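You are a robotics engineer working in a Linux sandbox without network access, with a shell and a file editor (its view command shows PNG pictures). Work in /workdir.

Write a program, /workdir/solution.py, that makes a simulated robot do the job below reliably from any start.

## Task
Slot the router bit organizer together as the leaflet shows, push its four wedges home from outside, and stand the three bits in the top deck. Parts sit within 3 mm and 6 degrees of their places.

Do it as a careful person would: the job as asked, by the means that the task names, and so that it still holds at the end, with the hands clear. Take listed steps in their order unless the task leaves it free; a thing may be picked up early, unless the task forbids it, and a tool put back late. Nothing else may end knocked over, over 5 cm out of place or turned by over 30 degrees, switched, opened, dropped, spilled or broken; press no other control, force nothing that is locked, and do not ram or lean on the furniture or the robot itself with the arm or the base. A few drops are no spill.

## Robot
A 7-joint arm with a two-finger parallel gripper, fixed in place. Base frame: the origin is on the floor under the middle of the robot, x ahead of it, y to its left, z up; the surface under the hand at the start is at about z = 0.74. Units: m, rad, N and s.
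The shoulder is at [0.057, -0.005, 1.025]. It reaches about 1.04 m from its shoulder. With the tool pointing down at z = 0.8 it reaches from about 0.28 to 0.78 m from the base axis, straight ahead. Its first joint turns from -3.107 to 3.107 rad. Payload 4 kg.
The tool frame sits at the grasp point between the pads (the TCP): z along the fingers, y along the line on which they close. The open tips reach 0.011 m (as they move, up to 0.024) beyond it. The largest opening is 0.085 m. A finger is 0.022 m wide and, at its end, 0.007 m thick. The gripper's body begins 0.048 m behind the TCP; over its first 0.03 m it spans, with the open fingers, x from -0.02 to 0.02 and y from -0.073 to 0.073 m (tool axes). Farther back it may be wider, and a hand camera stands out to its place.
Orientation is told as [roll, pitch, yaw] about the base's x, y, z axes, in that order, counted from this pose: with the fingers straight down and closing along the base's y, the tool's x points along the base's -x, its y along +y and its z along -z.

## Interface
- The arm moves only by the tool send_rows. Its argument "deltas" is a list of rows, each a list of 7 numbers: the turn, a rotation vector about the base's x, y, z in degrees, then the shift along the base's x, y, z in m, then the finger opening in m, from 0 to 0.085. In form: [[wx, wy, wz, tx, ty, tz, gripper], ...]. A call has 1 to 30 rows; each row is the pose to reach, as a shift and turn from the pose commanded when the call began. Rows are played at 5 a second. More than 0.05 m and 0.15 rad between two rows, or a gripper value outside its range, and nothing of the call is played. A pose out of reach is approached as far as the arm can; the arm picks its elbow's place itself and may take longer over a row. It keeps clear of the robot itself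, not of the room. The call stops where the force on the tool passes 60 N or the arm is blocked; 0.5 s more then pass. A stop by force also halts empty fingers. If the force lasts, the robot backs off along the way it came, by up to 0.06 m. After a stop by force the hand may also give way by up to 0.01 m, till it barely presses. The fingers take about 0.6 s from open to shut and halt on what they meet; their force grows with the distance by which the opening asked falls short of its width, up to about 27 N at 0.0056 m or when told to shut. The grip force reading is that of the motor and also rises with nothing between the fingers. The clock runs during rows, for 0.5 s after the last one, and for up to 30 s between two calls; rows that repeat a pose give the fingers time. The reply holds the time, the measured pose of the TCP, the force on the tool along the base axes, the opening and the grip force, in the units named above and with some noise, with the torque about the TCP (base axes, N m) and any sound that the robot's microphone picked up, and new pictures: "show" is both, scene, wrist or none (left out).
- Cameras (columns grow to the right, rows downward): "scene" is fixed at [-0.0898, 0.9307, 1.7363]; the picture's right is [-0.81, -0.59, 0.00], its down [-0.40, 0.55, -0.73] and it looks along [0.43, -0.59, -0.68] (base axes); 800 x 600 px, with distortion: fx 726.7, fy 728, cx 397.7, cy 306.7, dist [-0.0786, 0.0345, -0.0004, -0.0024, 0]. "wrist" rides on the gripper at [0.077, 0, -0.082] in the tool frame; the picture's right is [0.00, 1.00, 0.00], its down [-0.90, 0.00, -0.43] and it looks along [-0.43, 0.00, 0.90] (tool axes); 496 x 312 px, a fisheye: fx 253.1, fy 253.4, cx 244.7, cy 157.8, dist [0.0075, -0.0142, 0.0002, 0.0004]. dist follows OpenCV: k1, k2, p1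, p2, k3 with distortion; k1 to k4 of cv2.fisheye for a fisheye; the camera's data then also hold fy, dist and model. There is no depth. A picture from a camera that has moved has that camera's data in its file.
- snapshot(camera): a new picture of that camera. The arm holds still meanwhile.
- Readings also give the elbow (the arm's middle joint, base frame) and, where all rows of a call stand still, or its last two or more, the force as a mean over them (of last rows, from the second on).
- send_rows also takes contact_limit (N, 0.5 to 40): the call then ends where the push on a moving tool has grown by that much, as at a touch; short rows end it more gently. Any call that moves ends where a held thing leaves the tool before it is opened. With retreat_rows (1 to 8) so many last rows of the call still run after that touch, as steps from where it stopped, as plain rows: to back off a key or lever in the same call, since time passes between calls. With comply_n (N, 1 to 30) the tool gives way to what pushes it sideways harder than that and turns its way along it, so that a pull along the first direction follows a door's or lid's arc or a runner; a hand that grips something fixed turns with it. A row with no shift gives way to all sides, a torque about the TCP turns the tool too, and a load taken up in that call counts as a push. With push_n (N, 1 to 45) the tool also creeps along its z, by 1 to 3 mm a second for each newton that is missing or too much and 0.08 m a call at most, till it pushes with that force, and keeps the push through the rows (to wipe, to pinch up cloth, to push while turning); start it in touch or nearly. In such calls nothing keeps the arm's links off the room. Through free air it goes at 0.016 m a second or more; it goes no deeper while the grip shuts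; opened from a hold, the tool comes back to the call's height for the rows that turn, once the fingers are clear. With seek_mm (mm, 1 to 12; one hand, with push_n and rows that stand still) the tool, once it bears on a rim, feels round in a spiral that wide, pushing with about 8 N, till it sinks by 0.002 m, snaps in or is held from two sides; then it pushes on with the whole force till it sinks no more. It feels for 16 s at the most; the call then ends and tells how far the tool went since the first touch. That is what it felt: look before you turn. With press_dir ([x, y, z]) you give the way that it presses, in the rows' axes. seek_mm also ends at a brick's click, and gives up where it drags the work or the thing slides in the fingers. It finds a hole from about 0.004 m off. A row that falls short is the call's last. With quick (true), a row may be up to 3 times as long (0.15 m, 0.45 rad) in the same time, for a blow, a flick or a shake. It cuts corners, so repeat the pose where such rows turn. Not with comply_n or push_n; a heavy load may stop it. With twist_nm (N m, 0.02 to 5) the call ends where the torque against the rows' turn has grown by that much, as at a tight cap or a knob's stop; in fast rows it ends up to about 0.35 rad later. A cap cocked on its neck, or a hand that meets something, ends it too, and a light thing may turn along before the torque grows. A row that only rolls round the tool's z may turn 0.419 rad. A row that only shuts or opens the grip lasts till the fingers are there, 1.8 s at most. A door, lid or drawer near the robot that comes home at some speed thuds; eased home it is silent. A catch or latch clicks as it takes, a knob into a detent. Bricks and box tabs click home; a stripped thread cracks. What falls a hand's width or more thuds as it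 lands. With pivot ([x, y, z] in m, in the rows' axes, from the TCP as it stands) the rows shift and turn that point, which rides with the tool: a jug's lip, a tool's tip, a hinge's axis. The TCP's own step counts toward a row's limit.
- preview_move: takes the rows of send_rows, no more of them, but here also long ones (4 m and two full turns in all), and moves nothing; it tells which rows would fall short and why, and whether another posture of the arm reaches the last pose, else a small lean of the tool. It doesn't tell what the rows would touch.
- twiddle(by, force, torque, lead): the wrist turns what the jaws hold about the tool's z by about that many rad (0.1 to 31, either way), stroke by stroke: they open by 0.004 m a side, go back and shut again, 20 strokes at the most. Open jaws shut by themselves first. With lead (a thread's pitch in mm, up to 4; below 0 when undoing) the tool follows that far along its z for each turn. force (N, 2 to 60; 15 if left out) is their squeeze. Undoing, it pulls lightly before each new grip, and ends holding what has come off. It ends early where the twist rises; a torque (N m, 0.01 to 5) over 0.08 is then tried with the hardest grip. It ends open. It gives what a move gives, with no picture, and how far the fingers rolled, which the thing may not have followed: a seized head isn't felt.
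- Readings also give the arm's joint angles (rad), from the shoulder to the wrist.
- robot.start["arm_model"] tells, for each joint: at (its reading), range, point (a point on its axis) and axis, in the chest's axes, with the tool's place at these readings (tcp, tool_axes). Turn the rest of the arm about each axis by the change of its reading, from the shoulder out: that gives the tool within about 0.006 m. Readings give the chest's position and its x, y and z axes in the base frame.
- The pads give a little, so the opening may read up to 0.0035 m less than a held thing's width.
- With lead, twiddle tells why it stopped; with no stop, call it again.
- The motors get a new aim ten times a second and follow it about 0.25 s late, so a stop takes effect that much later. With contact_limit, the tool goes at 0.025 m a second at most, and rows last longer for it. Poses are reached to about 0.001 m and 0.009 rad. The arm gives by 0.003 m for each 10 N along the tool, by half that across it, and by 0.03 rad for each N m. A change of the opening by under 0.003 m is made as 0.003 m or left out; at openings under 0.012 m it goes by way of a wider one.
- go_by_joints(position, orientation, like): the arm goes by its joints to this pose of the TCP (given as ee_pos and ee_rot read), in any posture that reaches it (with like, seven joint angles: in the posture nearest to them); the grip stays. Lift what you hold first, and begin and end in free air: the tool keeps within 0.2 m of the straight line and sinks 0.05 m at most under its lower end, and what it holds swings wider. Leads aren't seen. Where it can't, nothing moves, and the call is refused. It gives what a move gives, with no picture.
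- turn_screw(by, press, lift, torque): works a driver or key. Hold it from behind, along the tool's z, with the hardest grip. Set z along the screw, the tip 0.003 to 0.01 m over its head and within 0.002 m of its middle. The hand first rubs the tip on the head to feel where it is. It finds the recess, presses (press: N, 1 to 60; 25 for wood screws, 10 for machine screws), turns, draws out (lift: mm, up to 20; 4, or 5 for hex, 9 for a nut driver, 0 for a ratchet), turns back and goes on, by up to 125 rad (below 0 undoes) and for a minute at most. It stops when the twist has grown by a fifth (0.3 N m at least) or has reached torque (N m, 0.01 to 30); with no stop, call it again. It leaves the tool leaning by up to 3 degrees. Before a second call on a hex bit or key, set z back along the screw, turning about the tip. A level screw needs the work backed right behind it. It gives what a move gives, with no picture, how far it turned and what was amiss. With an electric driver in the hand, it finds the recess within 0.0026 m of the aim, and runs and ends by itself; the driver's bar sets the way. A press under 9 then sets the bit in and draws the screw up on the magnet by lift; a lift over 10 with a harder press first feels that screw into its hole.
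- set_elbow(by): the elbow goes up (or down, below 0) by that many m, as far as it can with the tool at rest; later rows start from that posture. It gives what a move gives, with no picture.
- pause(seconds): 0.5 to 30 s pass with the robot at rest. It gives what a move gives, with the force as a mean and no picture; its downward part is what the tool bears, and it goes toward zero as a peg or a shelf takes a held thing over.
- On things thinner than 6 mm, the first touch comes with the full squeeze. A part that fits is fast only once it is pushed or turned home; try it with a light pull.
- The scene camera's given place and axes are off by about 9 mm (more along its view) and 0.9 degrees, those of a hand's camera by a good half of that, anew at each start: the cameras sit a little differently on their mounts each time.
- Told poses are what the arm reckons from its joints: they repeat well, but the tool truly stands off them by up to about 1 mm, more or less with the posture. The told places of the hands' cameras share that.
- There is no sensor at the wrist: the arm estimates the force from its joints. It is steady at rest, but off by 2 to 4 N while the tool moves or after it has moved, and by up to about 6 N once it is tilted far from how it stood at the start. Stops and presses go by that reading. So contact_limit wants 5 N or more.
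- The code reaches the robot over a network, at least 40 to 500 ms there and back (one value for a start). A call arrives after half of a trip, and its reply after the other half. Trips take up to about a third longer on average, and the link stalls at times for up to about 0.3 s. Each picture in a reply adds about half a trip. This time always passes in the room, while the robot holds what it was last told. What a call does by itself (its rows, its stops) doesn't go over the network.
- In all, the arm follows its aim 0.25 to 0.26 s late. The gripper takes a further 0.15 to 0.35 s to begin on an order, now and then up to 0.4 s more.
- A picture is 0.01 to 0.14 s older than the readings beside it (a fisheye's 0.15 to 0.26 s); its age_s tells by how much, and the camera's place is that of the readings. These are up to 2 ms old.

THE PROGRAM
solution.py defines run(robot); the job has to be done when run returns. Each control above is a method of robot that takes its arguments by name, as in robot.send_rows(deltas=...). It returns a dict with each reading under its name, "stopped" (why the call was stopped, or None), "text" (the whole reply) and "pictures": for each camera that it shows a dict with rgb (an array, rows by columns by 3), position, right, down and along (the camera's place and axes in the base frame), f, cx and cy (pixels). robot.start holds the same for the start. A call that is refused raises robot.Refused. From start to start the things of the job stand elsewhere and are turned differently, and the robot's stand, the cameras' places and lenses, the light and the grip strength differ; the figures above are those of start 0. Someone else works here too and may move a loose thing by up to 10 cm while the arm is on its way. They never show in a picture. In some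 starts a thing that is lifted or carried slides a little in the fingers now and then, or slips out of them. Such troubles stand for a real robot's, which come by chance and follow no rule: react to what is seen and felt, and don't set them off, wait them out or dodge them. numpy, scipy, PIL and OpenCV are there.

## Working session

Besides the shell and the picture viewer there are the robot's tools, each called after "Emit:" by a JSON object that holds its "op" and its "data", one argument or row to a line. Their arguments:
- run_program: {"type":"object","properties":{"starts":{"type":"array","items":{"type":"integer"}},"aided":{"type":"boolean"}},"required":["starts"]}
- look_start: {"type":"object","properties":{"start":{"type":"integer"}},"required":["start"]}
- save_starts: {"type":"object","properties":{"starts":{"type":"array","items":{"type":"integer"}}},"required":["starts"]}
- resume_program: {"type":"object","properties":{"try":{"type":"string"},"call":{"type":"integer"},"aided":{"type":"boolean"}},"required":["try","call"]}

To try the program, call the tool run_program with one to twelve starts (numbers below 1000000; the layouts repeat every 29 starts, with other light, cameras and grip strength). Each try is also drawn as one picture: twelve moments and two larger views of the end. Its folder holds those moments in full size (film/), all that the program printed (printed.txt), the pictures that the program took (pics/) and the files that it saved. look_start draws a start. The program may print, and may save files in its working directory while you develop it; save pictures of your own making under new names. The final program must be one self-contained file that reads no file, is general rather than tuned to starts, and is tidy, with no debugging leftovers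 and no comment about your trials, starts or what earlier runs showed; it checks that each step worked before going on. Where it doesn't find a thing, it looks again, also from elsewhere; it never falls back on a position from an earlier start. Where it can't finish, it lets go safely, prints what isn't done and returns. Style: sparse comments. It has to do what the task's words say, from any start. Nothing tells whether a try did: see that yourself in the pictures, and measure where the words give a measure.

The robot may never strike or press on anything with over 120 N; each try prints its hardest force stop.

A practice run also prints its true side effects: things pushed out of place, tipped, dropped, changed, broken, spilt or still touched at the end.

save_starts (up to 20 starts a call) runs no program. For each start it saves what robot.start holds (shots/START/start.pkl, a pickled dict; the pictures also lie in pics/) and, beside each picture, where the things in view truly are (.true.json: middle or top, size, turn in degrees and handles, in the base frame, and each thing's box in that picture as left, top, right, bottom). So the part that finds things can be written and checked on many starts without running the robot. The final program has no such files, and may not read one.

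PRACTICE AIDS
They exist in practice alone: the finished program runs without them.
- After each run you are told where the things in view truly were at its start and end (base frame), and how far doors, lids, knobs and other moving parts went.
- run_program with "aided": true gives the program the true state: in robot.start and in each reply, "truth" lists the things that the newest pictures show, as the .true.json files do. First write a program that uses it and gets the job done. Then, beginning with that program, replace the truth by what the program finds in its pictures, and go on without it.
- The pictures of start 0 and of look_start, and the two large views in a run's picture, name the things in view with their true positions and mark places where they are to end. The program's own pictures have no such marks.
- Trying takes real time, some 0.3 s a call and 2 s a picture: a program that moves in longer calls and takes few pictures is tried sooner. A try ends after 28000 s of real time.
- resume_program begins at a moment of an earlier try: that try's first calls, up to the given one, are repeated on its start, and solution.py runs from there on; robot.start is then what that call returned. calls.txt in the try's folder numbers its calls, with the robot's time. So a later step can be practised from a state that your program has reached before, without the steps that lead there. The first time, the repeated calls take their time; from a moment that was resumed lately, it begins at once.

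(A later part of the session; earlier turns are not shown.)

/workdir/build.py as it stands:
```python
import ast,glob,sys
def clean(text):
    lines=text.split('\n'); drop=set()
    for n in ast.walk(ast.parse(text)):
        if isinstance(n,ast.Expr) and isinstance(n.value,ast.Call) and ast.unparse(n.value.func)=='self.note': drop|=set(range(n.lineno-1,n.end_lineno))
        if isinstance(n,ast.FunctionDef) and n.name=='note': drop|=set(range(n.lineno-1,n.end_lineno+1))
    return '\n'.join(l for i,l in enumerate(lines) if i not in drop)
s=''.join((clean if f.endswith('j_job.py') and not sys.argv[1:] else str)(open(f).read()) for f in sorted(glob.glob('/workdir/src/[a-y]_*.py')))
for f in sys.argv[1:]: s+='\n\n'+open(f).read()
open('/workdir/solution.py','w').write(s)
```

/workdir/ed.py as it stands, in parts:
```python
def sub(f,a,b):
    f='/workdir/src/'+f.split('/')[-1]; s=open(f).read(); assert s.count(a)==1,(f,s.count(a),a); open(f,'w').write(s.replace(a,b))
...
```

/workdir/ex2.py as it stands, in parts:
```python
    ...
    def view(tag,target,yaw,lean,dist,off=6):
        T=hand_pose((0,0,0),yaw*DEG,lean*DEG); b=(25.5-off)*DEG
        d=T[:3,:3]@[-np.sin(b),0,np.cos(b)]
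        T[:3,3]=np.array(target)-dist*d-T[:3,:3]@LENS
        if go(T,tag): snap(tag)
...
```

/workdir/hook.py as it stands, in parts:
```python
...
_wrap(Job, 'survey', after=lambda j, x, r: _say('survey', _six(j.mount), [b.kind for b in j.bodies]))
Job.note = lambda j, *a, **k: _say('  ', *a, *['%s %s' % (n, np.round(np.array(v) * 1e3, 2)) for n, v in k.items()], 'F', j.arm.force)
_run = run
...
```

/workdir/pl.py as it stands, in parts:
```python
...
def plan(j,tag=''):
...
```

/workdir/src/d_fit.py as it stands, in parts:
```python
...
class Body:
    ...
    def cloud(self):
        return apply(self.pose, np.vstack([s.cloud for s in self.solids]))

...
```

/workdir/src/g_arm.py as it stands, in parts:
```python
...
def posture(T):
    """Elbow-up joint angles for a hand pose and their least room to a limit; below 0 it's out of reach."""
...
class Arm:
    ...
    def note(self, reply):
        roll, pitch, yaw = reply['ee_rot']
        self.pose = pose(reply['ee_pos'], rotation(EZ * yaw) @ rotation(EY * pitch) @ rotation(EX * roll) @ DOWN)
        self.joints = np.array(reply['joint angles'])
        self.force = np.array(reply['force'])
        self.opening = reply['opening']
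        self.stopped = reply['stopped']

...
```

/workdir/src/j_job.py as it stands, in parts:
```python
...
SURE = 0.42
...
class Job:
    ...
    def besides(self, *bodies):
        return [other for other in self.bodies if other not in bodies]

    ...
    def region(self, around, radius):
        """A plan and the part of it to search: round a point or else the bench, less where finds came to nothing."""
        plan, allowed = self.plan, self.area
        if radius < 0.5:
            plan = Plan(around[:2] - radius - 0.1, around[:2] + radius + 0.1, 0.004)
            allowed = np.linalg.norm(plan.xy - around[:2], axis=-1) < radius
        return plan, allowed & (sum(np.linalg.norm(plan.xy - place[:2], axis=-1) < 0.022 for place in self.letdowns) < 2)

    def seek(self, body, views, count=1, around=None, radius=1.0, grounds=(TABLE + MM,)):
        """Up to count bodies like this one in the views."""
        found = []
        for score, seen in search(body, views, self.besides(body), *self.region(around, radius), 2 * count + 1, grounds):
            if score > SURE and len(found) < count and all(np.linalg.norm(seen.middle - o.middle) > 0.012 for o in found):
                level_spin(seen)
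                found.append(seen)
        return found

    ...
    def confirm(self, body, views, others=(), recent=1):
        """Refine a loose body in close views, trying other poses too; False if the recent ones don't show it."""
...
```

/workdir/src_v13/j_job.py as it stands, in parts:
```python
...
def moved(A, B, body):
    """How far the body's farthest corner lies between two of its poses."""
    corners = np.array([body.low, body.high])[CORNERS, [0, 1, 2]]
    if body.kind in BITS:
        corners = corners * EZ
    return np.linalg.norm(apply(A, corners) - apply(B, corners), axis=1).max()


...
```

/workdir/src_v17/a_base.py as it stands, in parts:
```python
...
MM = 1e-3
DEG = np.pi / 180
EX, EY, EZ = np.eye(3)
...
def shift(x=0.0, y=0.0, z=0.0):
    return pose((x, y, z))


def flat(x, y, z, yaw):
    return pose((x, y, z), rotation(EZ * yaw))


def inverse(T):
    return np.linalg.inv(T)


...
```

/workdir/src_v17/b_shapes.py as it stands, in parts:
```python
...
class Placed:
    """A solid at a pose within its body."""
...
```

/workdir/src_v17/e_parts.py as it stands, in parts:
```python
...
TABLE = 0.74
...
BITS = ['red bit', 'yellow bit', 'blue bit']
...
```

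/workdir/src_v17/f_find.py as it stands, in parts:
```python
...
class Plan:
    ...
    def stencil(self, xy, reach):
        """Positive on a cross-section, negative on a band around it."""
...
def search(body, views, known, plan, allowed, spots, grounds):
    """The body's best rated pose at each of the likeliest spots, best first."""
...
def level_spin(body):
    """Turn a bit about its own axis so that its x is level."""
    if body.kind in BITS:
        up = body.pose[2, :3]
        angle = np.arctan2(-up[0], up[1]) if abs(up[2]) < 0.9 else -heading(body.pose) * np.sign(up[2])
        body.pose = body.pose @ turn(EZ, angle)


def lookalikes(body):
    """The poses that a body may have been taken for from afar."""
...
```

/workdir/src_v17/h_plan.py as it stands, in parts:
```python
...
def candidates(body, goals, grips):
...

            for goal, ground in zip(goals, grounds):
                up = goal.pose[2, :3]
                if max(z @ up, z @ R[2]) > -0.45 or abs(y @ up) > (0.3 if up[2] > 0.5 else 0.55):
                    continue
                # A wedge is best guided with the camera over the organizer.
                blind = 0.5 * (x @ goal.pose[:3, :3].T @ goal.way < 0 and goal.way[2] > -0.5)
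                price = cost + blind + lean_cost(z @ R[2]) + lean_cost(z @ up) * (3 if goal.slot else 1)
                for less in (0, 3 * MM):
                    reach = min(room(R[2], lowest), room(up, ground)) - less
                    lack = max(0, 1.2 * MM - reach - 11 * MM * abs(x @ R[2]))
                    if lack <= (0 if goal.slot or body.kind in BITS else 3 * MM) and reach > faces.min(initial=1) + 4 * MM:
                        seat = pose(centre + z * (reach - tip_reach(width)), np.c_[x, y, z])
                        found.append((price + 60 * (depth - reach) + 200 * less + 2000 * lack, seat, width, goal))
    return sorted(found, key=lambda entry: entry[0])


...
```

```bash
cd /workdir && grep -h -B2 -A3 REFUSED runs/018_start59/log.txt runs/014_start17/log.txt | cut -c1-260; awk 'length>120{print FILENAME":"FNR": "$0}' src/[a-y]_*.py | grep -v self.note
```

```text
460 c228 p84    gripped d [-0.34  0.52  0.48  0.06 -0.02 -0.09] s 0.85 F [-0.7 -0.5  2.5]
461 c229 p84  took True opening 18.4
466 c230 p84 REFUSED go_by_joints it found no way there; nothing moved
468 c232 p85    inhand d [-0.86  0.   -0.47  0.    0.18  0.  ] s [0.85 0.85] F [-1.1  1.7 -0.7]
476 c236 p85 FILL 12 ['rail']
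476 c236 p85  take rail [113. 573. 772.] cost 0.0 lean 0 open 30/24 seat [28.   0.  34.5] -> rail
--
1020 c521 p173    trk s [0.8 0.8 2. ] F [ 0.8 -1.7 -0.4]
1020 c521 p173   track True [ 0.11 -0.26  0.01 -0.05  0.05 -0.06]
1028 c522 p173 REFUSED go_by_joints it found no way there; nothing moved
1038 c526 p174   jump [ 1.56  0.44  0.01  1.35  0.25  1.4  -1.78]
1048 c536 p179   refind yellow bit True [ 74. 545. 753.] [-0.    0.99 -0.16]
1048 c536 p179  took False opening 85.1
src/e_parts.py:38:     'rack': [Prism(rectangle(0, 0, 110, 181), [rectangle(x, 0, 14, 90) for x in (-30, 30)], (0, 1, 2), 0, 14, spacing=4)],
src/e_parts.py:70:     cheeks = [Slot(f'{side} cheek', 'cheek', (x, 0, 0), [(11, EX)]) for side, x in (('left', -CHEEK_X), ('right', CHEEK_X))]
src/f_find.py:153:         layers = [(self.mosaic(views, images, ground + z), self.stencil(cloud[np.abs(cloud[:, 2] - z) < 0.005, :2], reach))
src/f_find.py:163:         peaks = np.argwhere((best == ndimage.maximum_filter(best, int(min(reach, 0.03) / self.cell) * 2 + 1)) & (best > 0.15))
src/f_find.py:164:         return [(best[i, j], flat(*self.xy[i, j], ground, yaws[scores[:, i, j].argmax()] * DEG), shift(*seat) @ body.pose)
src/f_find.py:171:     return np.r_[np.sqrt(up * lift ** 2 + (1 - up) * (8 * MM) ** 2), np.sqrt(up * (8 * DEG) ** 2 + (1 - up) * tilt ** 2)]
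src/f_find.py:218:         trials = [body.at(shift(*(size * step * axis)[:2], drop) @ body.pose) for axis in axes for size in (-2, -1, 1, 2)]
src/f_hunt.py:114:         if len(rivals) < 12 and trial.cloud[:, 2].min() > TABLE - 4 * MM and all(moved(T, r.pose, body) > 0.005 for r in rivals):
src/f_hunt.py:130:     """The pose of a small part, turned any way, that best explains the coloured patch round a point, with its rating."""
src/h_plan.py:42:         for roll, (height, across, cost) in itertools.product(range(-32, 33, 8), ((28, width, 0), (14, 8, 2), (3, 8, 4))):
src/h_plan.py:147:                     if lack <= (0 if goal.slot or body.kind in BITS else 3 * MM) and reach > faces.min(initial=1) + 4 * MM:
src/h_plan.py:234:     return [Goal(frame @ slot.place @ S, frame[:3, :3] @ slot.way, slot.travel, slot.seat if S[2, 2] > 0 else None, slot)
src/h_plan.py:258:     A load, posed in the tool frame, is kept clear too, and over the bench: inland tells how far a point is from its edge.
src/j_job.py:160:         return plan, allowed & (sum(np.linalg.norm(plan.xy - place[:2], axis=-1) < 0.022 for place in self.letdowns) < 2)
src/j_job.py:165:         for score, seen in search(body, views, self.besides(body), *self.region(around, radius), 2 * count + 1, grounds):
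src/j_job.py:166:             if score > SURE and len(found) < count and all(np.linalg.norm(seen.middle - o.middle) > 0.012 for o in found):
src/j_job.py:269:         if not seen and body.kind == 'cheek' and views and self.confirm(body, views, lookalikes(body), recent=len(views)):
src/j_job.py:344:         held = Body(self.held.kind, [Placed(solid, inverse(frame) @ seat) for solid in self.held.solids], view.hand @ frame)
src/j_job.py:358:         starts += [(pads @ turn(EY, lean), shift(z=slide * MM), SLIDING, 0) for slide in range(3, 49 if large else 16, 3)
src/j_job.py:378:         free = (stand for stand in stands if posture(stand[0])[1] > 0.1 and room.hand_gap(stand[:1], stand[1], 0.01) > 0.007)
src/j_job.py:553:             if pushed and astray < 3 * MM + self.held.radius / 25 and short < left + min(8 * MM, 0.4 * (goal.travel - left)):
```

```bash
cd /workdir && python - <<'E'
from ed import *
sub('e_parts.py',"""for x in (-30, 30)], (0, 1, 2), 0, 14, spacing=4)],""","""for x in (-30, 30)],
                   (0, 1, 2), 0, 14, spacing=4)],""")
sub('e_parts.py',"""[(11, EX)]) for side, x in (('left'""","""[(11, EX)])
              for side, x in (('left'""")
sub('f_find.py',"""ground + z), self.stencil(cloud[np.abs(cloud[:, 2] - z) < 0.005, :2], reach))
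                  for z in levels]""","""ground + z),
                   self.stencil(cloud[np.abs(cloud[:, 2] - z) < 0.005, :2], reach)) for z in levels]""")
sub('f_find.py',"""        peaks = np.argwhere((best == ndimage.maximum_filter(best, int(min(reach, 0.03) / self.cell) * 2 + 1)) & (best > 0.15))
        return [(best[i, j], flat(*self.xy[i, j], ground, yaws[scores[:, i, j].argmax()] * DEG), shift(*seat) @ body.pose)
                for i, j in peaks]""","""        peaks = best == ndimage.maximum_filter(best, int(min(reach, 0.03) / self.cell) * 2 + 1)
        rest = shift(*seat) @ body.pose
        return [(best[i, j], flat(*self.xy[i, j], ground, yaws[scores[:, i, j].argmax()] * DEG), rest)
                for i, j in np.argwhere(peaks & (best > 0.15))]""")
sub('f_find.py',"""    return np.r_[np.sqrt(up * lift ** 2 + (1 - up) * (8 * MM) ** 2), np.sqrt(up * (8 * DEG) ** 2 + (1 - up) * tilt ** 2)]""",
"""    return np.sqrt(np.r_[up * lift ** 2 + (1 - up) * (8 * MM) ** 2, up * (8 * DEG) ** 2 + (1 - up) * tilt ** 2])""")
sub('f_find.py',"""@ body.pose) for axis in axes for size in (-2, -1, 1, 2)]""","""@ body.pose)
                  for axis in axes for size in (-2, -1, 1, 2)]""")
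sub('f_hunt.py',"""TABLE - 4 * MM and all(moved(T, r.pose, body) > 0.005 for r in rivals):""","""TABLE - 4 * MM and all(moved(T, rival.pose, body) > 0.005 for rival in rivals)):""")
sub('f_hunt.py',"""        if len(rivals) < 12 and trial.cloud[:, 2].min() > TABLE - 4 * MM and all(""","""        if (len(rivals) < 12 and trial.cloud[:, 2].min() > TABLE - 4 * MM
                and all(""")
sub('f_hunt.py','''that best explains the coloured patch round a point, with its rating.''','''that best explains the coloured patch at a point, with its rating.''')
sub('h_plan.py',"""        for roll, (height, across, cost) in itertools.product(range(-32, 33, 8), ((28, width, 0), (14, 8, 2), (3, 8, 4))):""","""        places = (28, width, 0), (14, 8, 2), (3, 8, 4)
        for roll, (height, across, cost) in itertools.product(range(-32, 33, 8), places):""")
sub('h_plan.py',"""                    if lack <= (0 if goal.slot or body.kind in BITS else 3 * MM) and reach""","""                    if lack <= leeway and reach""")
sub('h_plan.py',"""                for less in (0, 3 * MM):
""","""                leeway = 0 if goal.slot or body.kind in BITS else 3 * MM
                for less in (0, 3 * MM):
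""")
sub('h_plan.py',"""slot.travel, slot.seat if S[2, 2] > 0 else None, slot)
            for S in""","""slot.travel,
                 slot.seat if S[2, 2] > 0 else None, slot) for S in""")
sub('h_plan.py',"""is kept clear too, and over the bench: inland tells how far a point is from its edge.""","""is kept clear too, and over the bench; inland gives a point's way to its edge.""")
sub('j_job.py',"""        return plan, allowed & (sum(np.linalg.norm(plan.xy - place[:2], axis=-1) < 0.022 for place in self.letdowns) < 2)""","""        misses = sum(np.linalg.norm(plan.xy - place[:2], axis=-1) < 0.022 for place in self.letdowns)
        return plan, allowed & (misses < 2)""")
sub('j_job.py',"""        found = []
        for score, seen in search(body, views, self.besides(body), *self.region(around, radius), 2 * count + 1, grounds):
            if score > SURE and len(found) < count and all(np.linalg.norm(seen.middle - o.middle) > 0.012 for o in found):
                level_spin(seen)
                found.append(seen)
        return found""","""        found, region = [], self.region(around, radius)
        for score, seen in search(body, views, self.besides(body), *region, 2 * count + 1, grounds):
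            if score > SURE and all(np.linalg.norm(seen.middle - other.middle) > 0.012 for other in found):
                level_spin(seen)
                found.append(seen)
        return found[:count]""")
sub('j_job.py',"""        if not seen and body.kind == 'cheek' and views and self.confirm(body, views, lookalikes(body), recent=len(views)):
            seen = body""","""        if not seen and body.kind == 'cheek' and views:
            seen = self.confirm(body, views, lookalikes(body), recent=len(views)) and body""")
sub('j_job.py',"""        held = Body(self.held.kind, [Placed(solid, inverse(frame) @ seat) for solid in self.held.solids], view.hand @ frame)""","""        solids = [Placed(solid, inverse(frame) @ seat) for solid in self.held.solids]
        held = Body(self.held.kind, solids, view.hand @ frame)""")
sub('j_job.py',"""SLIDING, 0) for slide in range(3, 49 if large else 16, 3)
""","""SLIDING, 0)
                   for slide in range(3, 49 if large else 16, 3)
""")
sub('j_job.py',"""for stand in stands if posture(stand[0])[1] > 0.1 and""","""for stand in stands
                if posture(stand[0])[1] > 0.1 and""")
sub('j_job.py',"""            if pushed and astray < 3 * MM + self.held.radius / 25 and short < left + min(8 * MM, 0.4 * (goal.travel - left)):""","""            deep = short < left + min(8 * MM, 0.4 * (goal.travel - left))
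            if pushed and deep and astray < 3 * MM + self.held.radius / 25:""")
sub('g_arm.py',"""        self.force = np.array(reply['force'])
""","")
E
sed -i "s/'F', j.arm.force)/'F', np.array(_S.get('reply', {}).get('force', 0)))/" hook.py
awk 'length>120{print FILENAME":"FNR": "$0}' src/[a-y]_*.py | grep -v self.note; python build.py hook.py; python -c "import solution"; cat ev2.sh; cat ev.py | head -40
```

```text
python ev.py "$@" | sed -E 's/\|(ch|ra|de|re|ye|bl)p[0-9]+ -?[0-3] //g; s/\|wep[0-9]+ 1[1-4] P29\.[3-9] //g; s/INJECTp[0-9]+ SLIPPEDp/INJ/g'
import sys,re,glob
# one line per run: compact event list
for d in sorted(glob.glob(f'runs/{sys.argv[1]}_start*'),key=lambda s:int(s.split('start')[1])):
    if len(sys.argv)>2 and d.split('start')[1] not in sys.argv[2:]: continue
    o=[]
    for l in open(d+'/log.txt'):
        w=l.split()
        if len(w)<4 or not w[0].isdigit(): continue
        p=w[2]
        if w[3]=='take': o.append('|'+w[4][:2]+('>aside' if 'aside' in l else '')+p)
        elif w[3]=='push': o.append('%.0f'%float(w[5]))
        elif w[3]=='pinch': o.append('P%.1f'%float(w[5]))
        elif w[3]=='tumble': o.append('tumble'+w[5])
        elif w[3]=='hunt': o.append('hunt'+w[5])
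        elif w[3] in('INJECT','SHOVE','SLID','SLIPPED','REFUSED','TRAVEL','SAG','PARK','LOST','AUDIT','Traceback'): o.append(w[3]+p)
        elif w[3] in('confirm','track') and w[4]=='False': o.append('no-'+w[3]+p)
        elif w[3]=='refind': o.append('refind'+p)
        elif w[3]=='took' and w[4]=='False': o.append('x')
        elif w[3]=='TEXT' and 'thud' not in l: o.append('T:'+' '.join(w[4:9]))
        elif w[3]=='END': o.append('END %ss real %s cpu %s'%(w[0],w[5],w[7]))
    print(d.split('start')[1]+':',' '.join(o))
```

Emit:
{"op": "run_program", "data": {
  "starts": [76,77,78,79,80,81,82,83,84,85,86,87],
  "aided": true
}}

```text
start 76: the program ran to its end; ended at 721 s after 391 calls; force stops 0; side effects: none; picture: runs/021_start76/film.png
truly, at the start (base frame, m): organizer floor middle [0.404, 0.045, 0.748], turned -89.0 degrees; stepped cheek middle [0.441, 0.195, 0.798], turned -90.0 degrees; stepped cheek middle [0.441, 0.255, 0.798], turned -90.0 degrees; notched rail middle [0.477, 0.307, 0.758], turned -175.0 degrees; drilled deck middle [0.361, -0.388, 0.746], turned 20.0 degrees; locking wedge middle [0.542, -0.172, 0.752], turned 130.0 degrees; locking wedge middle [0.476, -0.288, 0.75], turned -128.0 degrees; drilled deck middle [0.518, -0.483, 0.746], turned 90.0 degrees; locking wedge middle [0.345, -0.284, 0.75], turned 172.0 degrees; locking wedge middle [0.484, -0.137, 0.752], turned 6.0 degrees; red router bit middle [0.63, -0.436, 0.762], turned 26.0 degrees; yellow router bit middle [0.366, -0.15, 0.767], turned 16.0 degrees; blue router bit middle [0.688, -0.369, 0.766], turned -162.0 degrees; leaflet middle [0.731, -0.054, 0.873], turned -90.0 degrees
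truly, at the end (base frame, m): organizer floor middle [0.405, 0.045, 0.748], turned -89.0 degrees; stepped cheek middle [0.4, 0.12, 0.798], turned -89.0 degrees; stepped cheek middle [0.403, -0.03, 0.798], turned -89.0 degrees; notched rail middle [0.353, 0.044, 0.772], turned -89.0 degrees; drilled deck middle [0.436, 0.046, 0.83], turned 91.0 degrees; locking wedge middle [0.376, 0.122, 0.812], turned 91.0 degrees; locking wedge middle [0.438, -0.031, 0.846], turned -89.0 degrees; drilled deck middle [0.377, 0.045, 0.796], turned 91.0 degrees; locking wedge middle [0.435, 0.124, 0.846], turned 91.0 degrees; locking wedge middle [0.379, -0.033, 0.812], turned -89.0 degrees; red router bit middle [0.436, 0.087, 0.83], turned 73.0 degrees; yellow router bit middle [0.437, 0.046, 0.833], turned 47.0 degrees; blue router bit middle [0.438, 0.004, 0.834], turned -55.0 degrees; leaflet middle [0.731, -0.054, 0.873], turned -90.0 degrees
The organizer is built and the bits stand in it.

start 77: the program ran to its end; ended at 839 s after 401 calls; force stops 0; side effects: none; picture: runs/021_start77/film.png
truly, at the start (base frame, m): organizer floor middle [0.286, 0.402, 0.748], turned -129.0 degrees; stepped cheek middle [0.174, 0.591, 0.798], turned -45.0 degrees; stepped cheek middle [0.132, 0.634, 0.798], turned -45.0 degrees; notched rail middle [0.084, 0.752, 0.758], turned -114.0 degrees; drilled deck middle [0.431, 0.137, 0.746], turned -52.0 degrees; locking wedge middle [0.501, 0.316, 0.751], turned 133.0 degrees; locking wedge middle [0.537, 0.153, 0.75], turned -91.0 degrees; drilled deck middle [0.689, 0.159, 0.746], turned 31.0 degrees; locking wedge middle [0.552, 0.239, 0.75], turned -43.0 degrees; locking wedge middle [0.493, 0.378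, 0.752], turned -32.0 degrees; red router bit middle [0.415, 0.538, 0.762], turned 119.0 degrees; yellow router bit middle [0.489, 0.24, 0.765], turned -18.0 degrees; blue router bit middle [0.585, 0.052, 0.766], turned -145.0 degrees
truly, at the end (base frame, m): organizer floor middle [0.286, 0.401, 0.748], turned -129.0 degrees; stepped cheek middle [0.241, 0.341, 0.798], turned 51.0 degrees; stepped cheek middle [0.336, 0.457, 0.798], turned 51.0 degrees; notched rail middle [0.326, 0.368, 0.772], turned 51.0 degrees; drilled deck middle [0.262, 0.421, 0.83], turned 51.0 degrees; locking wedge middle [0.259, 0.324, 0.812], turned -129.0 degrees; locking wedge middle [0.213, 0.361, 0.846], turned -128.0 degrees; drilled deck middle [0.308, 0.384, 0.796], turned 51.0 degrees; locking wedge middle [0.312, 0.482, 0.846], turned 51.0 degrees; locking wedge middle [0.358, 0.444, 0.812], turned 51.0 degrees; red router bit middle [0.236, 0.389, 0.83], turned 123.0 degrees; yellow router bit middle [0.262, 0.421, 0.833], turned -13.0 degrees; blue router bit middle [0.289, 0.454, 0.834], turned -94.0 degrees; leaflet middle [0.618, 0.609, 0.873], turned -38.0 degrees
The organizer is built and the bits stand in it.

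start 78: the program ran to its end; ended at 849 s after 467 calls; force stops 0; side effects: none; picture: runs/021_start78/film.png
truly, at the start (base frame, m): organizer floor middle [0.33, 0.5, 0.748], turned 136.0 degrees; stepped cheek middle [0.174, 0.591, 0.798], turned -45.0 degrees; stepped cheek middle [0.132, 0.634, 0.798], turned -45.0 degrees; notched rail middle [0.072, 0.797, 0.758], turned -92.0 degrees; drilled deck middle [0.433, 0.122, 0.746], turned -43.0 degrees; locking wedge middle [0.67, 0.372, 0.75], turned 94.0 degrees; locking wedge middle [0.237, 0.299, 0.75], turned -28.0 degrees; drilled deck middle [0.51, 0.27, 0.747], turned 166.0 degrees; locking wedge middle [0.721, 0.318, 0.75], turned -87.0 degrees; locking wedge middle [0.61, 0.076, 0.75], turned 18.0 degrees; red router bit middle [0.706, 0.468, 0.762], turned -162.0 degrees; yellow router bit middle [0.657, 0.207, 0.765], turned 114.0 degrees; blue router bit middle [0.558, 0.125, 0.766], turned 49.0 degrees
truly, at the end (base frame, m): organizer floor middle [0.329, 0.499, 0.748], turned 136.0 degrees; stepped cheek middle [0.273, 0.549, 0.798], turned -44.0 degrees; stepped cheek middle [0.381, 0.445, 0.798], turned -44.0 degrees; notched rail middle [0.293, 0.461, 0.772], turned 136.0 degrees; drilled deck middle [0.351, 0.522, 0.83], turned -44.0 degrees; locking wedge middle [0.295, 0.576, 0.846], turned 136.0 degrees; locking wedge middle [0.367, 0.426, 0.812], turned -44.0 degrees; drilled deck middle [0.311, 0.479, 0.796], turned 136.0 degrees; locking wedge middle [0.407, 0.468, 0.846], turned -44.0 degrees; locking wedge middle [0.254, 0.534, 0.812], turned 136.0 degrees; red router bit middle [0.321, 0.551, 0.83], turned 110.0 degrees; yellow router bit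 middle [0.351, 0.522, 0.833], turned 167.0 degrees; blue router bit middle [0.381, 0.493, 0.834], turned 95.0 degrees; leaflet middle [0.534, 0.666, 0.873], turned -39.0 degrees
The organizer is built and the bits stand in it.

start 79: the program ran to its end; ended at 720 s after 356 calls; force stops 0; side effects: none; picture: runs/021_start79/film.png
truly, at the start (base frame, m): organizer floor middle [0.229, 0.466, 0.748], turned -126.0 degrees; stepped cheek middle [0.174, 0.591, 0.798], turned -45.0 degrees; stepped cheek middle [0.132, 0.634, 0.798], turned -45.0 degrees; notched rail middle [0.073, 0.66, 0.758], turned 46.0 degrees; drilled deck middle [0.427, 0.169, 0.746], turned 135.0 degrees; locking wedge middle [0.695, 0.166, 0.75], turned 28.0 degrees; locking wedge middle [0.336, 0.374, 0.752], turned 173.0 degrees; drilled deck middle [0.433, 0.26, 0.748], turned -43.0 degrees; locking wedge middle [0.483, 0.348, 0.752], turned 127.0 degrees; locking wedge middle [0.344, 0.15, 0.75], turned 117.0 degrees; red router bit middle [0.777, 0.264, 0.762], turned 130.0 degrees; yellow router bit middle [0.415, 0.469, 0.767], turned -120.0 degrees; blue router bit middle [0.467, 0.4, 0.768], turned 141.0 degrees
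truly, at the end (base frame, m): organizer floor middle [0.231, 0.466, 0.748], turned -126.0 degrees; stepped cheek middle [0.191, 0.403, 0.798], turned 54.0 degrees; stepped cheek middle [0.278, 0.524, 0.798], turned 54.0 degrees; notched rail middle [0.275, 0.435, 0.772], turned 54.0 degrees; drilled deck middle [0.207, 0.484, 0.83], turned -126.0 degrees; locking wedge middle [0.3, 0.512, 0.812], turned 54.0 degrees; locking wedge middle [0.251, 0.547, 0.846], turned 54.0 degrees; drilled deck middle [0.255, 0.449, 0.796], turned 54.0 degrees; locking wedge middle [0.209, 0.386, 0.812], turned -126.0 degrees; locking wedge middle [0.162, 0.421, 0.846], turned -125.0 degrees; red router bit middle [0.182, 0.451, 0.83], turned 154.0 degrees; yellow router bit middle [0.207, 0.484, 0.833], turned -95.0 degrees; blue router bit middle [0.232, 0.518, 0.834], turned 165.0 degrees; leaflet middle [0.571, 0.637, 0.873], turned -49.0 degrees
The organizer is built and the bits stand in it.

start 80: the program ran to its end; ended at 1064 s after 523 calls; force stops 0; side effects: bits blue on the floor; picture: runs/021_start80/film.png
truly, at the start (base frame, m): organizer floor middle [0.293, 0.43, 0.748], turned 134.0 degrees; stepped cheek middle [0.174, 0.591, 0.798], turned -45.0 degrees; stepped cheek middle [0.132, 0.634, 0.798], turned -45.0 degrees; notched rail middle [0.357, 0.621, 0.758], turned 136.0 degrees; drilled deck middle [0.492, 0.087, 0.746], turned -36.0 degrees; locking wedge middle [0.493, 0.231, 0.75], turned -91.0 degrees; locking wedge middle [0.507, 0.37, 0.752], turned -177.0 degrees; drilled deck middle [0.634, 0.136, 0.746], turned -57.0 degrees; locking wedge middle [0.44, 0.485, 0.751], turned -82.0 degrees; locking wedge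 middle [0.755, 0.165, 0.75], turned 125.0 degrees; red router bit middle [0.803, 0.197, 0.762], turned 52.0 degrees; yellow router bit middle [0.7, 0.398, 0.765], turned 81.0 degrees; blue router bit middle [0.534, 0.281, 0.766], turned 110.0 degrees
truly, at the end (base frame, m): organizer floor middle [0.289, 0.422, 0.748], turned 130.0 degrees; stepped cheek middle [0.239, 0.478, 0.798], turned -50.0 degrees; stepped cheek middle [0.334, 0.362, 0.798], turned -50.0 degrees; notched rail middle [0.249, 0.388, 0.772], turned 129.0 degrees; drilled deck middle [0.313, 0.442, 0.83], turned -50.0 degrees; locking wedge middle [0.316, 0.344, 0.812], turned -51.0 degrees; locking wedge middle [0.219, 0.464, 0.812], turned 130.0 degrees; drilled deck middle [0.268, 0.404, 0.796], turned -51.0 degrees; locking wedge middle [0.362, 0.382, 0.846], turned -51.0 degrees; locking wedge middle [0.264, 0.502, 0.846], turned 130.0 degrees; red router bit middle [0.286, 0.473, 0.83], turned 117.0 degrees; yellow router bit middle [0.313, 0.442, 0.833], turned 107.0 degrees; blue router bit middle [-0.703, 0.256, 0.008], turned -143.0 degrees
Stopped: the blue bit was not found.
Not done: blue bit

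start 81: the program ran to its end; ended at 665 s after 340 calls; force stops 0; side effects: none; picture: runs/021_start81/film.png
truly, at the start (base frame, m): organizer floor middle [0.176, 0.386, 0.748], turned -55.0 degrees; stepped cheek middle [0.139, 0.556, 0.798], turned -45.0 degrees; stepped cheek middle [0.097, 0.599, 0.798], turned -45.0 degrees; notched rail middle [0.11, 0.733, 0.758], turned -107.0 degrees; drilled deck middle [0.456, 0.078, 0.746], turned 117.0 degrees; locking wedge middle [0.435, 0.275, 0.752], turned 118.0 degrees; locking wedge middle [0.365, 0.398, 0.752], turned -43.0 degrees; drilled deck middle [0.616, 0.124, 0.746], turned 124.0 degrees; locking wedge middle [0.4, 0.329, 0.752], turned -25.0 degrees; locking wedge middle [0.429, 0.413, 0.752], turned 149.0 degrees; red router bit middle [0.54, 0.256, 0.762], turned -167.0 degrees; yellow router bit middle [0.669, 0.45, 0.765], turned 58.0 degrees; blue router bit middle [0.333, 0.233, 0.768], turned 148.0 degrees; leaflet middle [0.453, 0.631, 0.873], turned -47.0 degrees
truly, at the end (base frame, m): organizer floor middle [0.175, 0.385, 0.748], turned -56.0 degrees; stepped cheek middle [0.215, 0.321, 0.798], turned -56.0 degrees; stepped cheek middle [0.131, 0.446, 0.798], turned -56.0 degrees; notched rail middle [0.132, 0.356, 0.772], turned 124.0 degrees; drilled deck middle [0.202, 0.403, 0.83], turned 124.0 degrees; locking wedge middle [0.108, 0.434, 0.812], turned 124.0 degrees; locking wedge middle [0.196, 0.305, 0.812], turned -56.0 degrees; drilled deck middle [0.152, 0.37, 0.796], turned 124.0 degrees; locking wedge middle [0.245, 0.339, 0.846], turned -56.0 degrees; locking wedge middle [0.158, 0.467, 0.846], turned 124.0 degrees; red router bit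 middle [0.178, 0.437, 0.83], turned -117.0 degrees; yellow router bit middle [0.201, 0.403, 0.833], turned 122.0 degrees; blue router bit middle [0.225, 0.369, 0.834], turned 167.0 degrees; leaflet middle [0.453, 0.631, 0.873], turned -47.0 degrees
The organizer is built and the bits stand in it.

start 82: the program ran to its end; ended at 697 s after 349 calls; force stops 0; side effects: none; picture: runs/021_start82/film.png
truly, at the start (base frame, m): organizer floor middle [0.24, 0.509, 0.748], turned 128.0 degrees; stepped cheek middle [0.139, 0.627, 0.798], turned -45.0 degrees; stepped cheek middle [0.097, 0.669, 0.798], turned -45.0 degrees; notched rail middle [0.011, 0.723, 0.758], turned 87.0 degrees; drilled deck middle [0.389, 0.18, 0.746], turned -39.0 degrees; locking wedge middle [0.447, 0.475, 0.751], turned -111.0 degrees; locking wedge middle [0.655, 0.38, 0.75], turned 149.0 degrees; drilled deck middle [0.502, 0.183, 0.746], turned -48.0 degrees; locking wedge middle [0.389, 0.292, 0.75], turned 37.0 degrees; locking wedge middle [0.543, 0.239, 0.75], turned -86.0 degrees; red router bit middle [0.637, 0.458, 0.762], turned 14.0 degrees; yellow router bit middle [0.72, 0.414, 0.765], turned -18.0 degrees; blue router bit middle [0.698, 0.313, 0.766], turned -4.0 degrees
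truly, at the end (base frame, m): organizer floor middle [0.238, 0.508, 0.748], turned 128.0 degrees; stepped cheek middle [0.19, 0.566, 0.798], turned -52.0 degrees; stepped cheek middle [0.282, 0.447, 0.798], turned -52.0 degrees; notched rail middle [0.197, 0.477, 0.772], turned -52.0 degrees; drilled deck middle [0.264, 0.528, 0.83], turned -52.0 degrees; locking wedge middle [0.263, 0.43, 0.812], turned -52.0 degrees; locking wedge middle [0.311, 0.467, 0.846], turned -52.0 degrees; drilled deck middle [0.217, 0.491, 0.796], turned -52.0 degrees; locking wedge middle [0.216, 0.589, 0.846], turned 128.0 degrees; locking wedge middle [0.169, 0.553, 0.812], turned 128.0 degrees; red router bit middle [0.238, 0.561, 0.83], turned 51.0 degrees; yellow router bit middle [0.263, 0.528, 0.833], turned 20.0 degrees; blue router bit middle [0.289, 0.495, 0.834], turned 49.0 degrees
The organizer is built and the bits stand in it.

start 83: the program ran to its end; ended at 743 s after 391 calls; force stops 0; side effects: none; picture: runs/021_start83/film.png
truly, at the start (base frame, m): organizer floor middle [0.285, 0.467, 0.748], turned 48.0 degrees; stepped cheek middle [0.139, 0.627, 0.798], turned -45.0 degrees; stepped cheek middle [0.097, 0.669, 0.798], turned -45.0 degrees; notched rail middle [-0.004, 0.705, 0.758], turned -165.0 degrees; drilled deck middle [0.471, 0.081, 0.746], turned -67.0 degrees; locking wedge middle [0.454, 0.477, 0.751], turned -156.0 degrees; locking wedge middle [0.412, 0.349, 0.752], turned -161.0 degrees; drilled deck middle [0.511, 0.206, 0.746], turned -48.0 degrees; locking wedge middle [0.276, 0.257, 0.75], turned -160.0 degrees; locking wedge middle [0.511, 0.444, 0.75], turned -124.0 degrees; red router bit middle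 [0.637, 0.431, 0.762], turned 159.0 degrees; yellow router bit middle [0.686, 0.238, 0.765], turned -172.0 degrees; blue router bit middle [0.507, 0.291, 0.766], turned 125.0 degrees
truly, at the end (base frame, m): organizer floor middle [0.286, 0.465, 0.748], turned 48.0 degrees; stepped cheek middle [0.238, 0.407, 0.798], turned 47.0 degrees; stepped cheek middle [0.339, 0.518, 0.798], turned 48.0 degrees; notched rail middle [0.324, 0.43, 0.772], turned 48.0 degrees; drilled deck middle [0.263, 0.487, 0.83], turned 48.0 degrees; locking wedge middle [0.359, 0.503, 0.812], turned 48.0 degrees; locking wedge middle [0.254, 0.389, 0.812], turned -133.0 degrees; drilled deck middle [0.306, 0.446, 0.796], turned 47.0 degrees; locking wedge middle [0.315, 0.543, 0.846], turned 48.0 degrees; locking wedge middle [0.211, 0.429, 0.846], turned -133.0 degrees; red router bit middle [0.235, 0.456, 0.83], turned -115.0 degrees; yellow router bit middle [0.263, 0.487, 0.833], turned -124.0 degrees; blue router bit middle [0.291, 0.518, 0.834], turned 157.0 degrees; leaflet middle [0.586, 0.633, 0.873], turned -44.0 degrees
The organizer is built and the bits stand in it.

start 84: the program ran to its end; ended at 701 s after 358 calls; force stops 0; side effects: none; picture: runs/021_start84/film.png
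truly, at the start (base frame, m): organizer floor middle [0.35, 0.491, 0.748], turned -45.0 degrees; stepped cheek middle [0.174, 0.662, 0.798], turned -45.0 degrees; stepped cheek middle [0.132, 0.705, 0.798], turned -45.0 degrees; notched rail middle [0.153, 0.456, 0.758], turned 127.0 degrees; drilled deck middle [0.503, 0.105, 0.746], turned 128.0 degrees; locking wedge middle [0.473, 0.533, 0.751], turned -152.0 degrees; locking wedge middle [0.541, 0.41, 0.75], turned 114.0 degrees; drilled deck middle [0.591, 0.249, 0.746], turned 48.0 degrees; locking wedge middle [0.261, 0.368, 0.75], turned 56.0 degrees; locking wedge middle [0.747, 0.252, 0.75], turned 99.0 degrees; red router bit middle [0.3, 0.332, 0.762], turned 162.0 degrees; yellow router bit middle [0.584, 0.348, 0.765], turned -170.0 degrees; blue router bit middle [0.707, 0.194, 0.766], turned 131.0 degrees
truly, at the end (base frame, m): organizer floor middle [0.35, 0.491, 0.748], turned -45.0 degrees; stepped cheek middle [0.295, 0.542, 0.798], turned -45.0 degrees; stepped cheek middle [0.401, 0.436, 0.798], turned -45.0 degrees; notched rail middle [0.313, 0.455, 0.772], turned 135.0 degrees; drilled deck middle [0.372, 0.513, 0.83], turned 135.0 degrees; locking wedge middle [0.317, 0.569, 0.846], turned 137.0 degrees; locking wedge middle [0.276, 0.526, 0.812], turned 135.0 degrees; drilled deck middle [0.33, 0.471, 0.796], turned 135.0 degrees; locking wedge middle [0.385, 0.416, 0.812], turned -45.0 degrees; locking wedge middle [0.427, 0.459, 0.846], turned -45.0 degrees; red router bit middle [0.343, 0.543, 0.83], turned 177.0 degrees; yellow router bit middle [0.373, 0.514, 0.833], turned -140.0 degrees; blue router bit middle [0.403, 0.484, 0.834], turned 176.0 degrees
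The organizer is built and the bits stand in it.

start 85: the program ran to its end; ended at 710 s after 346 calls; force stops 0; side effects: none; picture: runs/021_start85/film.png
truly, at the start (base frame, m): organizer floor middle [0.492, 0.2, 0.748], turned -71.0 degrees; stepped cheek middle [0.491, 0.395, 0.798], turned -90.0 degrees; stepped cheek middle [0.491, 0.455, 0.798], turned -90.0 degrees; notched rail middle [0.514, 0.58, 0.758], turned -156.0 degrees; drilled deck middle [0.341, -0.151, 0.746], turned -87.0 degrees; locking wedge middle [0.329, 0.156, 0.75], turned -59.0 degrees; locking wedge middle [0.461, 0.028, 0.752], turned -23.0 degrees; drilled deck middle [0.474, -0.143, 0.746], turned -117.0 degrees; locking wedge middle [0.537, 0.023, 0.752], turned -46.0 degrees; locking wedge middle [0.66, 0.11, 0.75], turned 97.0 degrees; red router bit middle [0.628, 0.228, 0.762], turned 73.0 degrees; yellow router bit middle [0.705, -0.126, 0.765], turned -9.0 degrees; blue router bit middle [0.751, -0.109, 0.766], turned 11.0 degrees; leaflet middle [0.814, 0.23, 0.873], turned -95.0 degrees
truly, at the end (base frame, m): organizer floor middle [0.492, 0.199, 0.748], turned -71.0 degrees; stepped cheek middle [0.465, 0.269, 0.798], turned -72.0 degrees; stepped cheek middle [0.513, 0.127, 0.798], turned -71.0 degrees; notched rail middle [0.442, 0.183, 0.772], turned 109.0 degrees; drilled deck middle [0.521, 0.209, 0.83], turned -71.0 degrees; locking wedge middle [0.547, 0.136, 0.846], turned -71.0 degrees; locking wedge middle [0.441, 0.265, 0.812], turned 109.0 degrees; drilled deck middle [0.466, 0.191, 0.796], turned -71.0 degrees; locking wedge middle [0.491, 0.117, 0.812], turned -71.0 degrees; locking wedge middle [0.497, 0.282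, 0.846], turned 109.0 degrees; red router bit middle [0.509, 0.249, 0.83], turned 77.0 degrees; yellow router bit middle [0.522, 0.209, 0.833], turned 24.0 degrees; blue router bit middle [0.535, 0.169, 0.834], turned 15.0 degrees; leaflet middle [0.814, 0.23, 0.873], turned -95.0 degrees
The organizer is built and the bits stand in it.

start 86: the program ran to its end; ended at 661 s after 354 calls; force stops 0; side effects: none; picture: runs/021_start86/film.png
truly, at the start (base frame, m): organizer floor middle [0.437, -0.003, 0.748], turned -89.0 degrees; stepped cheek middle [0.491, 0.245, 0.798], turned -90.0 degrees; stepped cheek middle [0.491, 0.305, 0.798], turned -90.0 degrees; notched rail middle [0.536, 0.404, 0.758], turned -160.0 degrees; drilled deck middle [0.367, -0.353, 0.746], turned -85.0 degrees; locking wedge middle [0.563, 0.074, 0.752], turned 38.0 degrees; locking wedge middle [0.753, -0.316, 0.75], turned 123.0 degrees; drilled deck middle [0.488, -0.276, 0.746], turned -85.0 degrees; locking wedge middle [0.577, 0.148, 0.752], turned 160.0 degrees; locking wedge middle [0.557, -0.471, 0.75], turned 55.0 degrees; red router bit middle [0.738, -0.2, 0.762], turned -154.0 degrees; yellow router bit middle [0.552, -0.364, 0.765], turned 123.0 degrees; blue router bit middle [0.637, -0.01, 0.766], turned -173.0 degrees; leaflet middle [0.811, 0.118, 0.873], turned -82.0 degrees
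truly, at the end (base frame, m): organizer floor middle [0.436, -0.003, 0.748], turned -89.0 degrees; stepped cheek middle [0.432, 0.072, 0.798], turned -89.0 degrees; stepped cheek middle [0.435, -0.078, 0.798], turned -89.0 degrees; notched rail middle [0.385, -0.004, 0.772], turned 91.0 degrees; drilled deck middle [0.468, -0.002, 0.83], turned -89.0 degrees; locking wedge middle [0.466, 0.075, 0.846], turned 91.0 degrees; locking wedge middle [0.47, -0.079, 0.846], turned -89.0 degrees; drilled deck middle [0.409, -0.004, 0.796], turned -89.0 degrees; locking wedge middle [0.407, 0.074, 0.812], turned 91.0 degrees; locking wedge middle [0.41, -0.082, 0.812], turned -89.0 degrees; red router bit middle [0.468, 0.04, 0.83], turned -123.0 degrees; yellow router bit middle [0.469, -0.002, 0.833], turned 154.0 degrees; blue router bit middle [0.469, -0.044, 0.834], turned -171.0 degrees; leaflet middle [0.811, 0.118, 0.873], turned -82.0 degrees
The organizer is built and the bits stand in it.

start 87: the program ran to its end; ended at 648 s after 337 calls; force stops 0; side effects: none; picture: runs/021_start87/film.png
truly, at the start (base frame, m): organizer floor middle [0.528, 0.263, 0.748], turned 9.0 degrees; stepped cheek middle [0.541, 0.395, 0.798], turned -90.0 degrees; stepped cheek middle [0.541, 0.455, 0.798], turned -90.0 degrees; notched rail middle [0.5, 0.547, 0.758], turned -32.0 degrees; drilled deck middle [0.41, -0.22, 0.746], turned -90.0 degrees; locking wedge middle [0.653, 0.003, 0.751], turned -178.0 degrees; locking wedge middle [0.586, -0.276, 0.75], turned 43.0 degrees; drilled deck middle [0.49, -0.161, 0.746], turned -81.0 degrees; locking wedge middle [0.678, 0.124, 0.75], turned -113.0 degrees; locking wedge middle [0.575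, -0.138, 0.75], turned 117.0 degrees; red router bit middle [0.668, -0.323, 0.762], turned 22.0 degrees; yellow router bit middle [0.813, -0.158, 0.765], turned 155.0 degrees; blue router bit middle [0.423, -0.024, 0.766], turned -157.0 degrees
truly, at the end (base frame, m): organizer floor middle [0.528, 0.262, 0.748], turned 9.0 degrees; stepped cheek middle [0.454, 0.247, 0.798], turned 9.0 degrees; stepped cheek middle [0.603, 0.27, 0.798], turned 9.0 degrees; notched rail middle [0.536, 0.21, 0.772], turned -171.0 degrees; drilled deck middle [0.523, 0.292, 0.83], turned 9.0 degrees; locking wedge middle [0.446, 0.28, 0.846], turned -168.0 degrees; locking wedge middle [0.609, 0.246, 0.812], turned 9.0 degrees; drilled deck middle [0.532, 0.234, 0.796], turned 9.0 degrees; locking wedge middle [0.6, 0.304, 0.846], turned 9.0 degrees; locking wedge middle [0.455, 0.222, 0.812], turned -171.0 degrees; red router bit middle [0.482, 0.287, 0.83], turned 91.0 degrees; yellow router bit middle [0.524, 0.293, 0.833], turned -165.0 degrees; blue router bit middle [0.566, 0.299, 0.834], turned -118.0 degrees; leaflet middle [0.831, 0.168, 0.873], turned -86.0 degrees
The organizer is built and the bits stand in it.
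```

```bash
cd /workdir && sh ev2.sh 021; grep -n "take blue" runs/021_start80/log.txt; awk '/take blue/{f=1} f' runs/021_start80/log.txt | head -30 | cut -c1-200
```

```text
76: |dep36 x |dep38 no-confirmp39 hunt0.61 refindp42 x |dep42 SLIDp47 -0 hunt0.8 refindp54 |dep54 SLIDp59 0 |wep63 SAGp68 12 P29.6 |wep72 SAGp77 13 P29.6 |wep80 SLIPPEDp84 refindp87 |rep112 28 1 AUDITp130 END 721s real 905 cpu 89
77: SLIDp34 |dep36 no-confirmp38 no-confirmp38 hunt0.25 refindp41 x |yep91 SLIPPEDp95 tumble0.48 refindp101 |ye>asidep101 |rep115 4 4 4 4 SLIDp122 AUDITp133 END 839s real 954 cpu 94
78: |rap27 SLIPPEDp31 hunt0.24 refindp34 |rap34 no-confirmp37 no-confirmp37 x |ra>asidep37 no-confirmp40 no-confirmp40 x |ra>asidep40 |rap45 SLIDp51 SLIDp53 -3 |we>asidep99 |wep104 SLIPPEDp108 refindp111 |wep111 SAGp116 12 P29.6 |yep119 SLIPPEDp123 refindp126 |rep144 29 1 AUDITp153 END 848s real 974 cpu 111
79: |wep54 no-confirmp57 no-confirmp57 x |wep65 SAGp70 12 P29.7 |wep73 no-confirmp74 refindp77 x AUDITp120 END 720s real 857 cpu 80
80: |chp18 SLIDp23 1 |rap27 SLIPPEDp31 hunt0.27 refindp34 |dep52 SLIDp57 1 |wep61 SAGp66 12 P29.7 |blp93 SLIPPEDp97 refindp100 |bl>asidep100 |blp105 no-trackp110 no-trackp113 PARKp124 |blp125 no-confirmp126 refindp141 x refindp174 refindp189 END 1064s real 1170 cpu 169
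81: |rap27 SLIDp32 -3 |yep104 28 1 SLIDp111 AUDITp113 END 664s real 837 cpu 85
82: |wep62 12 P30.0 SLIDp111 AUDITp113 END 697s real 891 cpu 86
83: |re>asidep104 |re>asidep109 no-confirmp110 refindp113 x |re>asidep113 AUDITp127 END 743s real 926 cpu 95
84: |rap27 SLIDp33 -3 |we>asidep79 AUDITp119 END 701s real 859 cpu 86
85: SLIDp34 AUDITp113 END 710s real 865 cpu 78
86: |wep70 no-confirmp72 no-confirmp72 refindp75 x AUDITp118 END 661s real 840 cpu 76
87: |chp18 13 2 AUDITp113 END 648s real 827 cpu 69
275:572 c283 p93  take blue bit [534. 282. 766.] cost 0.2 lean 1 open 34/28 seat [ 0.  0. 55.] -> blue bit
291:613 c305 p100  take blue bit [586. 393. 746.] cost 10.8 lean 42 open 34/28 seat [ 0.  22.6 45.3] -> aside
304:664 c327 p105  take blue bit [544. 324. 766.] cost 0.2 lean 0 open 34/28 seat [ 0.  0. 55.] -> blue bit
328:775 c380 p125  take blue bit [545. 324. 766.] cost 0.2 lean 1 open 34/28 seat [ 0.  0. 55.] -> blue bit
572 c283 p93  take blue bit [534. 282. 766.] cost 0.2 lean 1 open 34/28 seat [ 0.  0. 55.] -> blue bit
578 c285 p94    conf s [0.78 0.87 0.91 0.  ] F 0
578 c285 p94   confirm True [-1.1  -0.46 -0.15] z 740.3
581 c287 p95    conf s [0.83 0.9  0.9  0.  ] F 0
581 c287 p95   confirm True [-0.28 -0.06  0.05] z 740.3
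587 c291 p96    conf s [0.74 0.84 0.81 0.  ] F 0
587 c291 p96   confirm True [-0.14  0.14  0.08] z 740.4
590 c293 p97    gripped d [-0.41  0.5   0.34  0.2   0.    0.  ] s 0.72 F 0
592 c294 p97  took True opening 15.6
594 c295 p97   STOP stopped in row 9: the held thing left the tool; the commanded pose is now the measured one F [-1.3 -0.2 -0.5]
594 c295 p97    SLIPPED F [-1.3 -0.2 -0.5]
612 c303 p99   jump [ 0.55  0.87  0.01  0.89 -0.27  1.44  1.8 ]
613 c305 p100    trk s [0.68 0.68 2.  ] F 0
613 c305 p100   track True [ 0.65 -1.34  0.08 -0.08  0.11 -0.1 ]
613 c305 p100   refind blue bit True [586. 393. 746.] [ 0.    1.   -0.07]
613 c305 p100 FILL 20 ['red bit', 'yellow bit', 'blue bit']
613 c305 p100  take blue bit [586. 393. 746.] cost 10.8 lean 42 open 34/28 seat [ 0.  22.6 45.3] -> aside
628 c307 p100   jump [ 1.11  0.88 -0.01  1.44  0.84  1.09 -2.17]
629 c309 p101    conf s [0.5  0.52 0.88 0.  ] F 0
629 c309 p101   confirm True [ 0.31  1.37 -0.56] z 736.3
632 c311 p102    conf s [0.65 0.69 0.9  3.  ] F 0
632 c311 p102   confirm True [-2.   -3.54 -0.31] z 736.1
639 c315 p103    conf s [0.6  0.8  0.88 0.  ] F 0
639 c315 p103   confirm True [-0.7  -0.02  0.44] z 736.9
641 c317 p104    gripped d [ 0.29  0.57 -0.84 -0.08 -0.05 -0.03] s 0.62 F 0
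643 c318 p104  took True opening 15.6
655 c321 p104   jump [ 0.11  0.91 -0.02  1.71 -1.27  0.94 -0.66]
656 c323 p105    inhand d [ 0.49 -0.    0.21  0.   -0.07  0.  ] s [0.6 0.6] F 0
664 c327 p105 FILL 21 ['red bit', 'yellow bit', 'blue bit']
664 c327 p105  take blue bit [544. 324. 766.] cost 0.2 lean 0 open 34/28 seat [ 0.  0. 55.] -> blue bit
```

```bash
cd /workdir && sed -n 305,345p runs/021_start80/log.txt | cut -c1-220; python rv.py 021_start80 "[107,108,109,110,111,112]" 3 1
```

```text
673 c330 p106    conf s [0.83 0.9  0.92 0.  ] F 0
673 c330 p106   confirm True [ 1.25 -1.61 -0.14] z 740.3
676 c332 p107    conf s [0.81 0.9  0.88 0.  ] F 0
676 c332 p107   confirm True [0.19 0.39 0.04] z 740.4
682 c336 p108    conf s [0.78 0.91 0.82 0.  ] F 0
682 c336 p108   confirm True [0.18 0.04 0.19] z 740.6
685 c338 p109    gripped d [-0.25  0.32  0.39 -0.17 -0.04 -0.  ] s 0.74 F 0
687 c339 p109  took True opening 15.6
691 c341 p110    inhand d [ 0.07 -0.    0.35  0.    0.01  0.  ] s [0.79 0.79] F 0
691 c341 p110    trk s [ 0.23  0.23 27.  ] F 0
691 c341 p110   track False [ 0. -0.  0.  0.  0.  0.] [ 0.05 -0.09  0.02  0.    0.   -0.03]
705 c348 p113    trk s [ 0.27  0.27 27.  ] F 0
705 c348 p113   track False [ 0. -0.  0.  0.  0.  0.]
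713 c349 p113   TEXT heard: thud, thud, thud
716 c351 p114   TEXT heard: thud
753 c366 p121   jump [ 0.81  0.53 -0.05  1.51 -0.25  1.17  1.9 ]
754 c368 p122    trk s [0.77 0.77 2.  ] F 0
754 c368 p122   track True [-0.97 -0.14 -0.06  0.26 -0.07 -0.21]
756 c370 p123    inhand d [-0.   -0.    0.04  0.   -0.02  0.  ] s [0.23 0.23] F 0
758 c372 p124    inhand d [-0.13 -0.    2.13  0.   -0.07  0.  ] s [0.24 0.26] F 0
760 c373 p124    PARK F [-1.1  0.1 -1.6]
766 c376 p125    inhand d [-0. -0.  0.  0.  0.  0.] s [0.06 0.06] F 0
775 c380 p125 FILL 22 ['red bit', 'yellow bit', 'blue bit']
775 c380 p125  take blue bit [545. 324. 766.] cost 0.2 lean 1 open 34/28 seat [ 0.  0. 55.] -> blue bit
778 c382 p126    conf s [0.01 0.   0.02 0.  ] F 0
778 c382 p126   confirm False [0. 0. 0.] z 740.0
793 c388 p128   jump [ 0.79  0.77  0.02  1.09  0.25  1.35 -1.82]
794 c390 p129    trk s [0.8 0.8 2. ] F 0
794 c390 p129   track True [ 1.11 -1.07  0.55 -0.07  0.17 -0.  ]
836 c414 p141   refind blue bit False [545. 324. 766.] [0.   0.01 1.  ]
836 c414 p141  took False opening 85.1
836 c414 p141 FILL 23 ['red bit', 'yellow bit', 'blue bit']
836 c414 p141  take yellow bit [699. 399. 766.] cost 1.7 lean 9 open 37/31 seat [-2.4 -1.4 56.1] -> yellow bit
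850 c416 p142    conf s [0.53 0.54 0.82 0.  ] F 0
850 c416 p142   confirm True [ 0.93 -1.54 -0.08] z 740.4
852 c418 p143    conf s [0.68 0.74 0.83 0.  ] F 0
852 c418 p143   confirm True [-0.29 -1.03 -0.12] z 740.4
859 c422 p144    conf s [0.75 0.9  0.82 0.  ] F 0
859 c422 p144   confirm True [-0.21  0.08  0.12] z 740.5
861 c424 p145    gripped d [ 0.56  0.19 -0.8   0.27  0.14  0.04] s 0.69 F 0
863 c425 p145  took True opening 18.7
```

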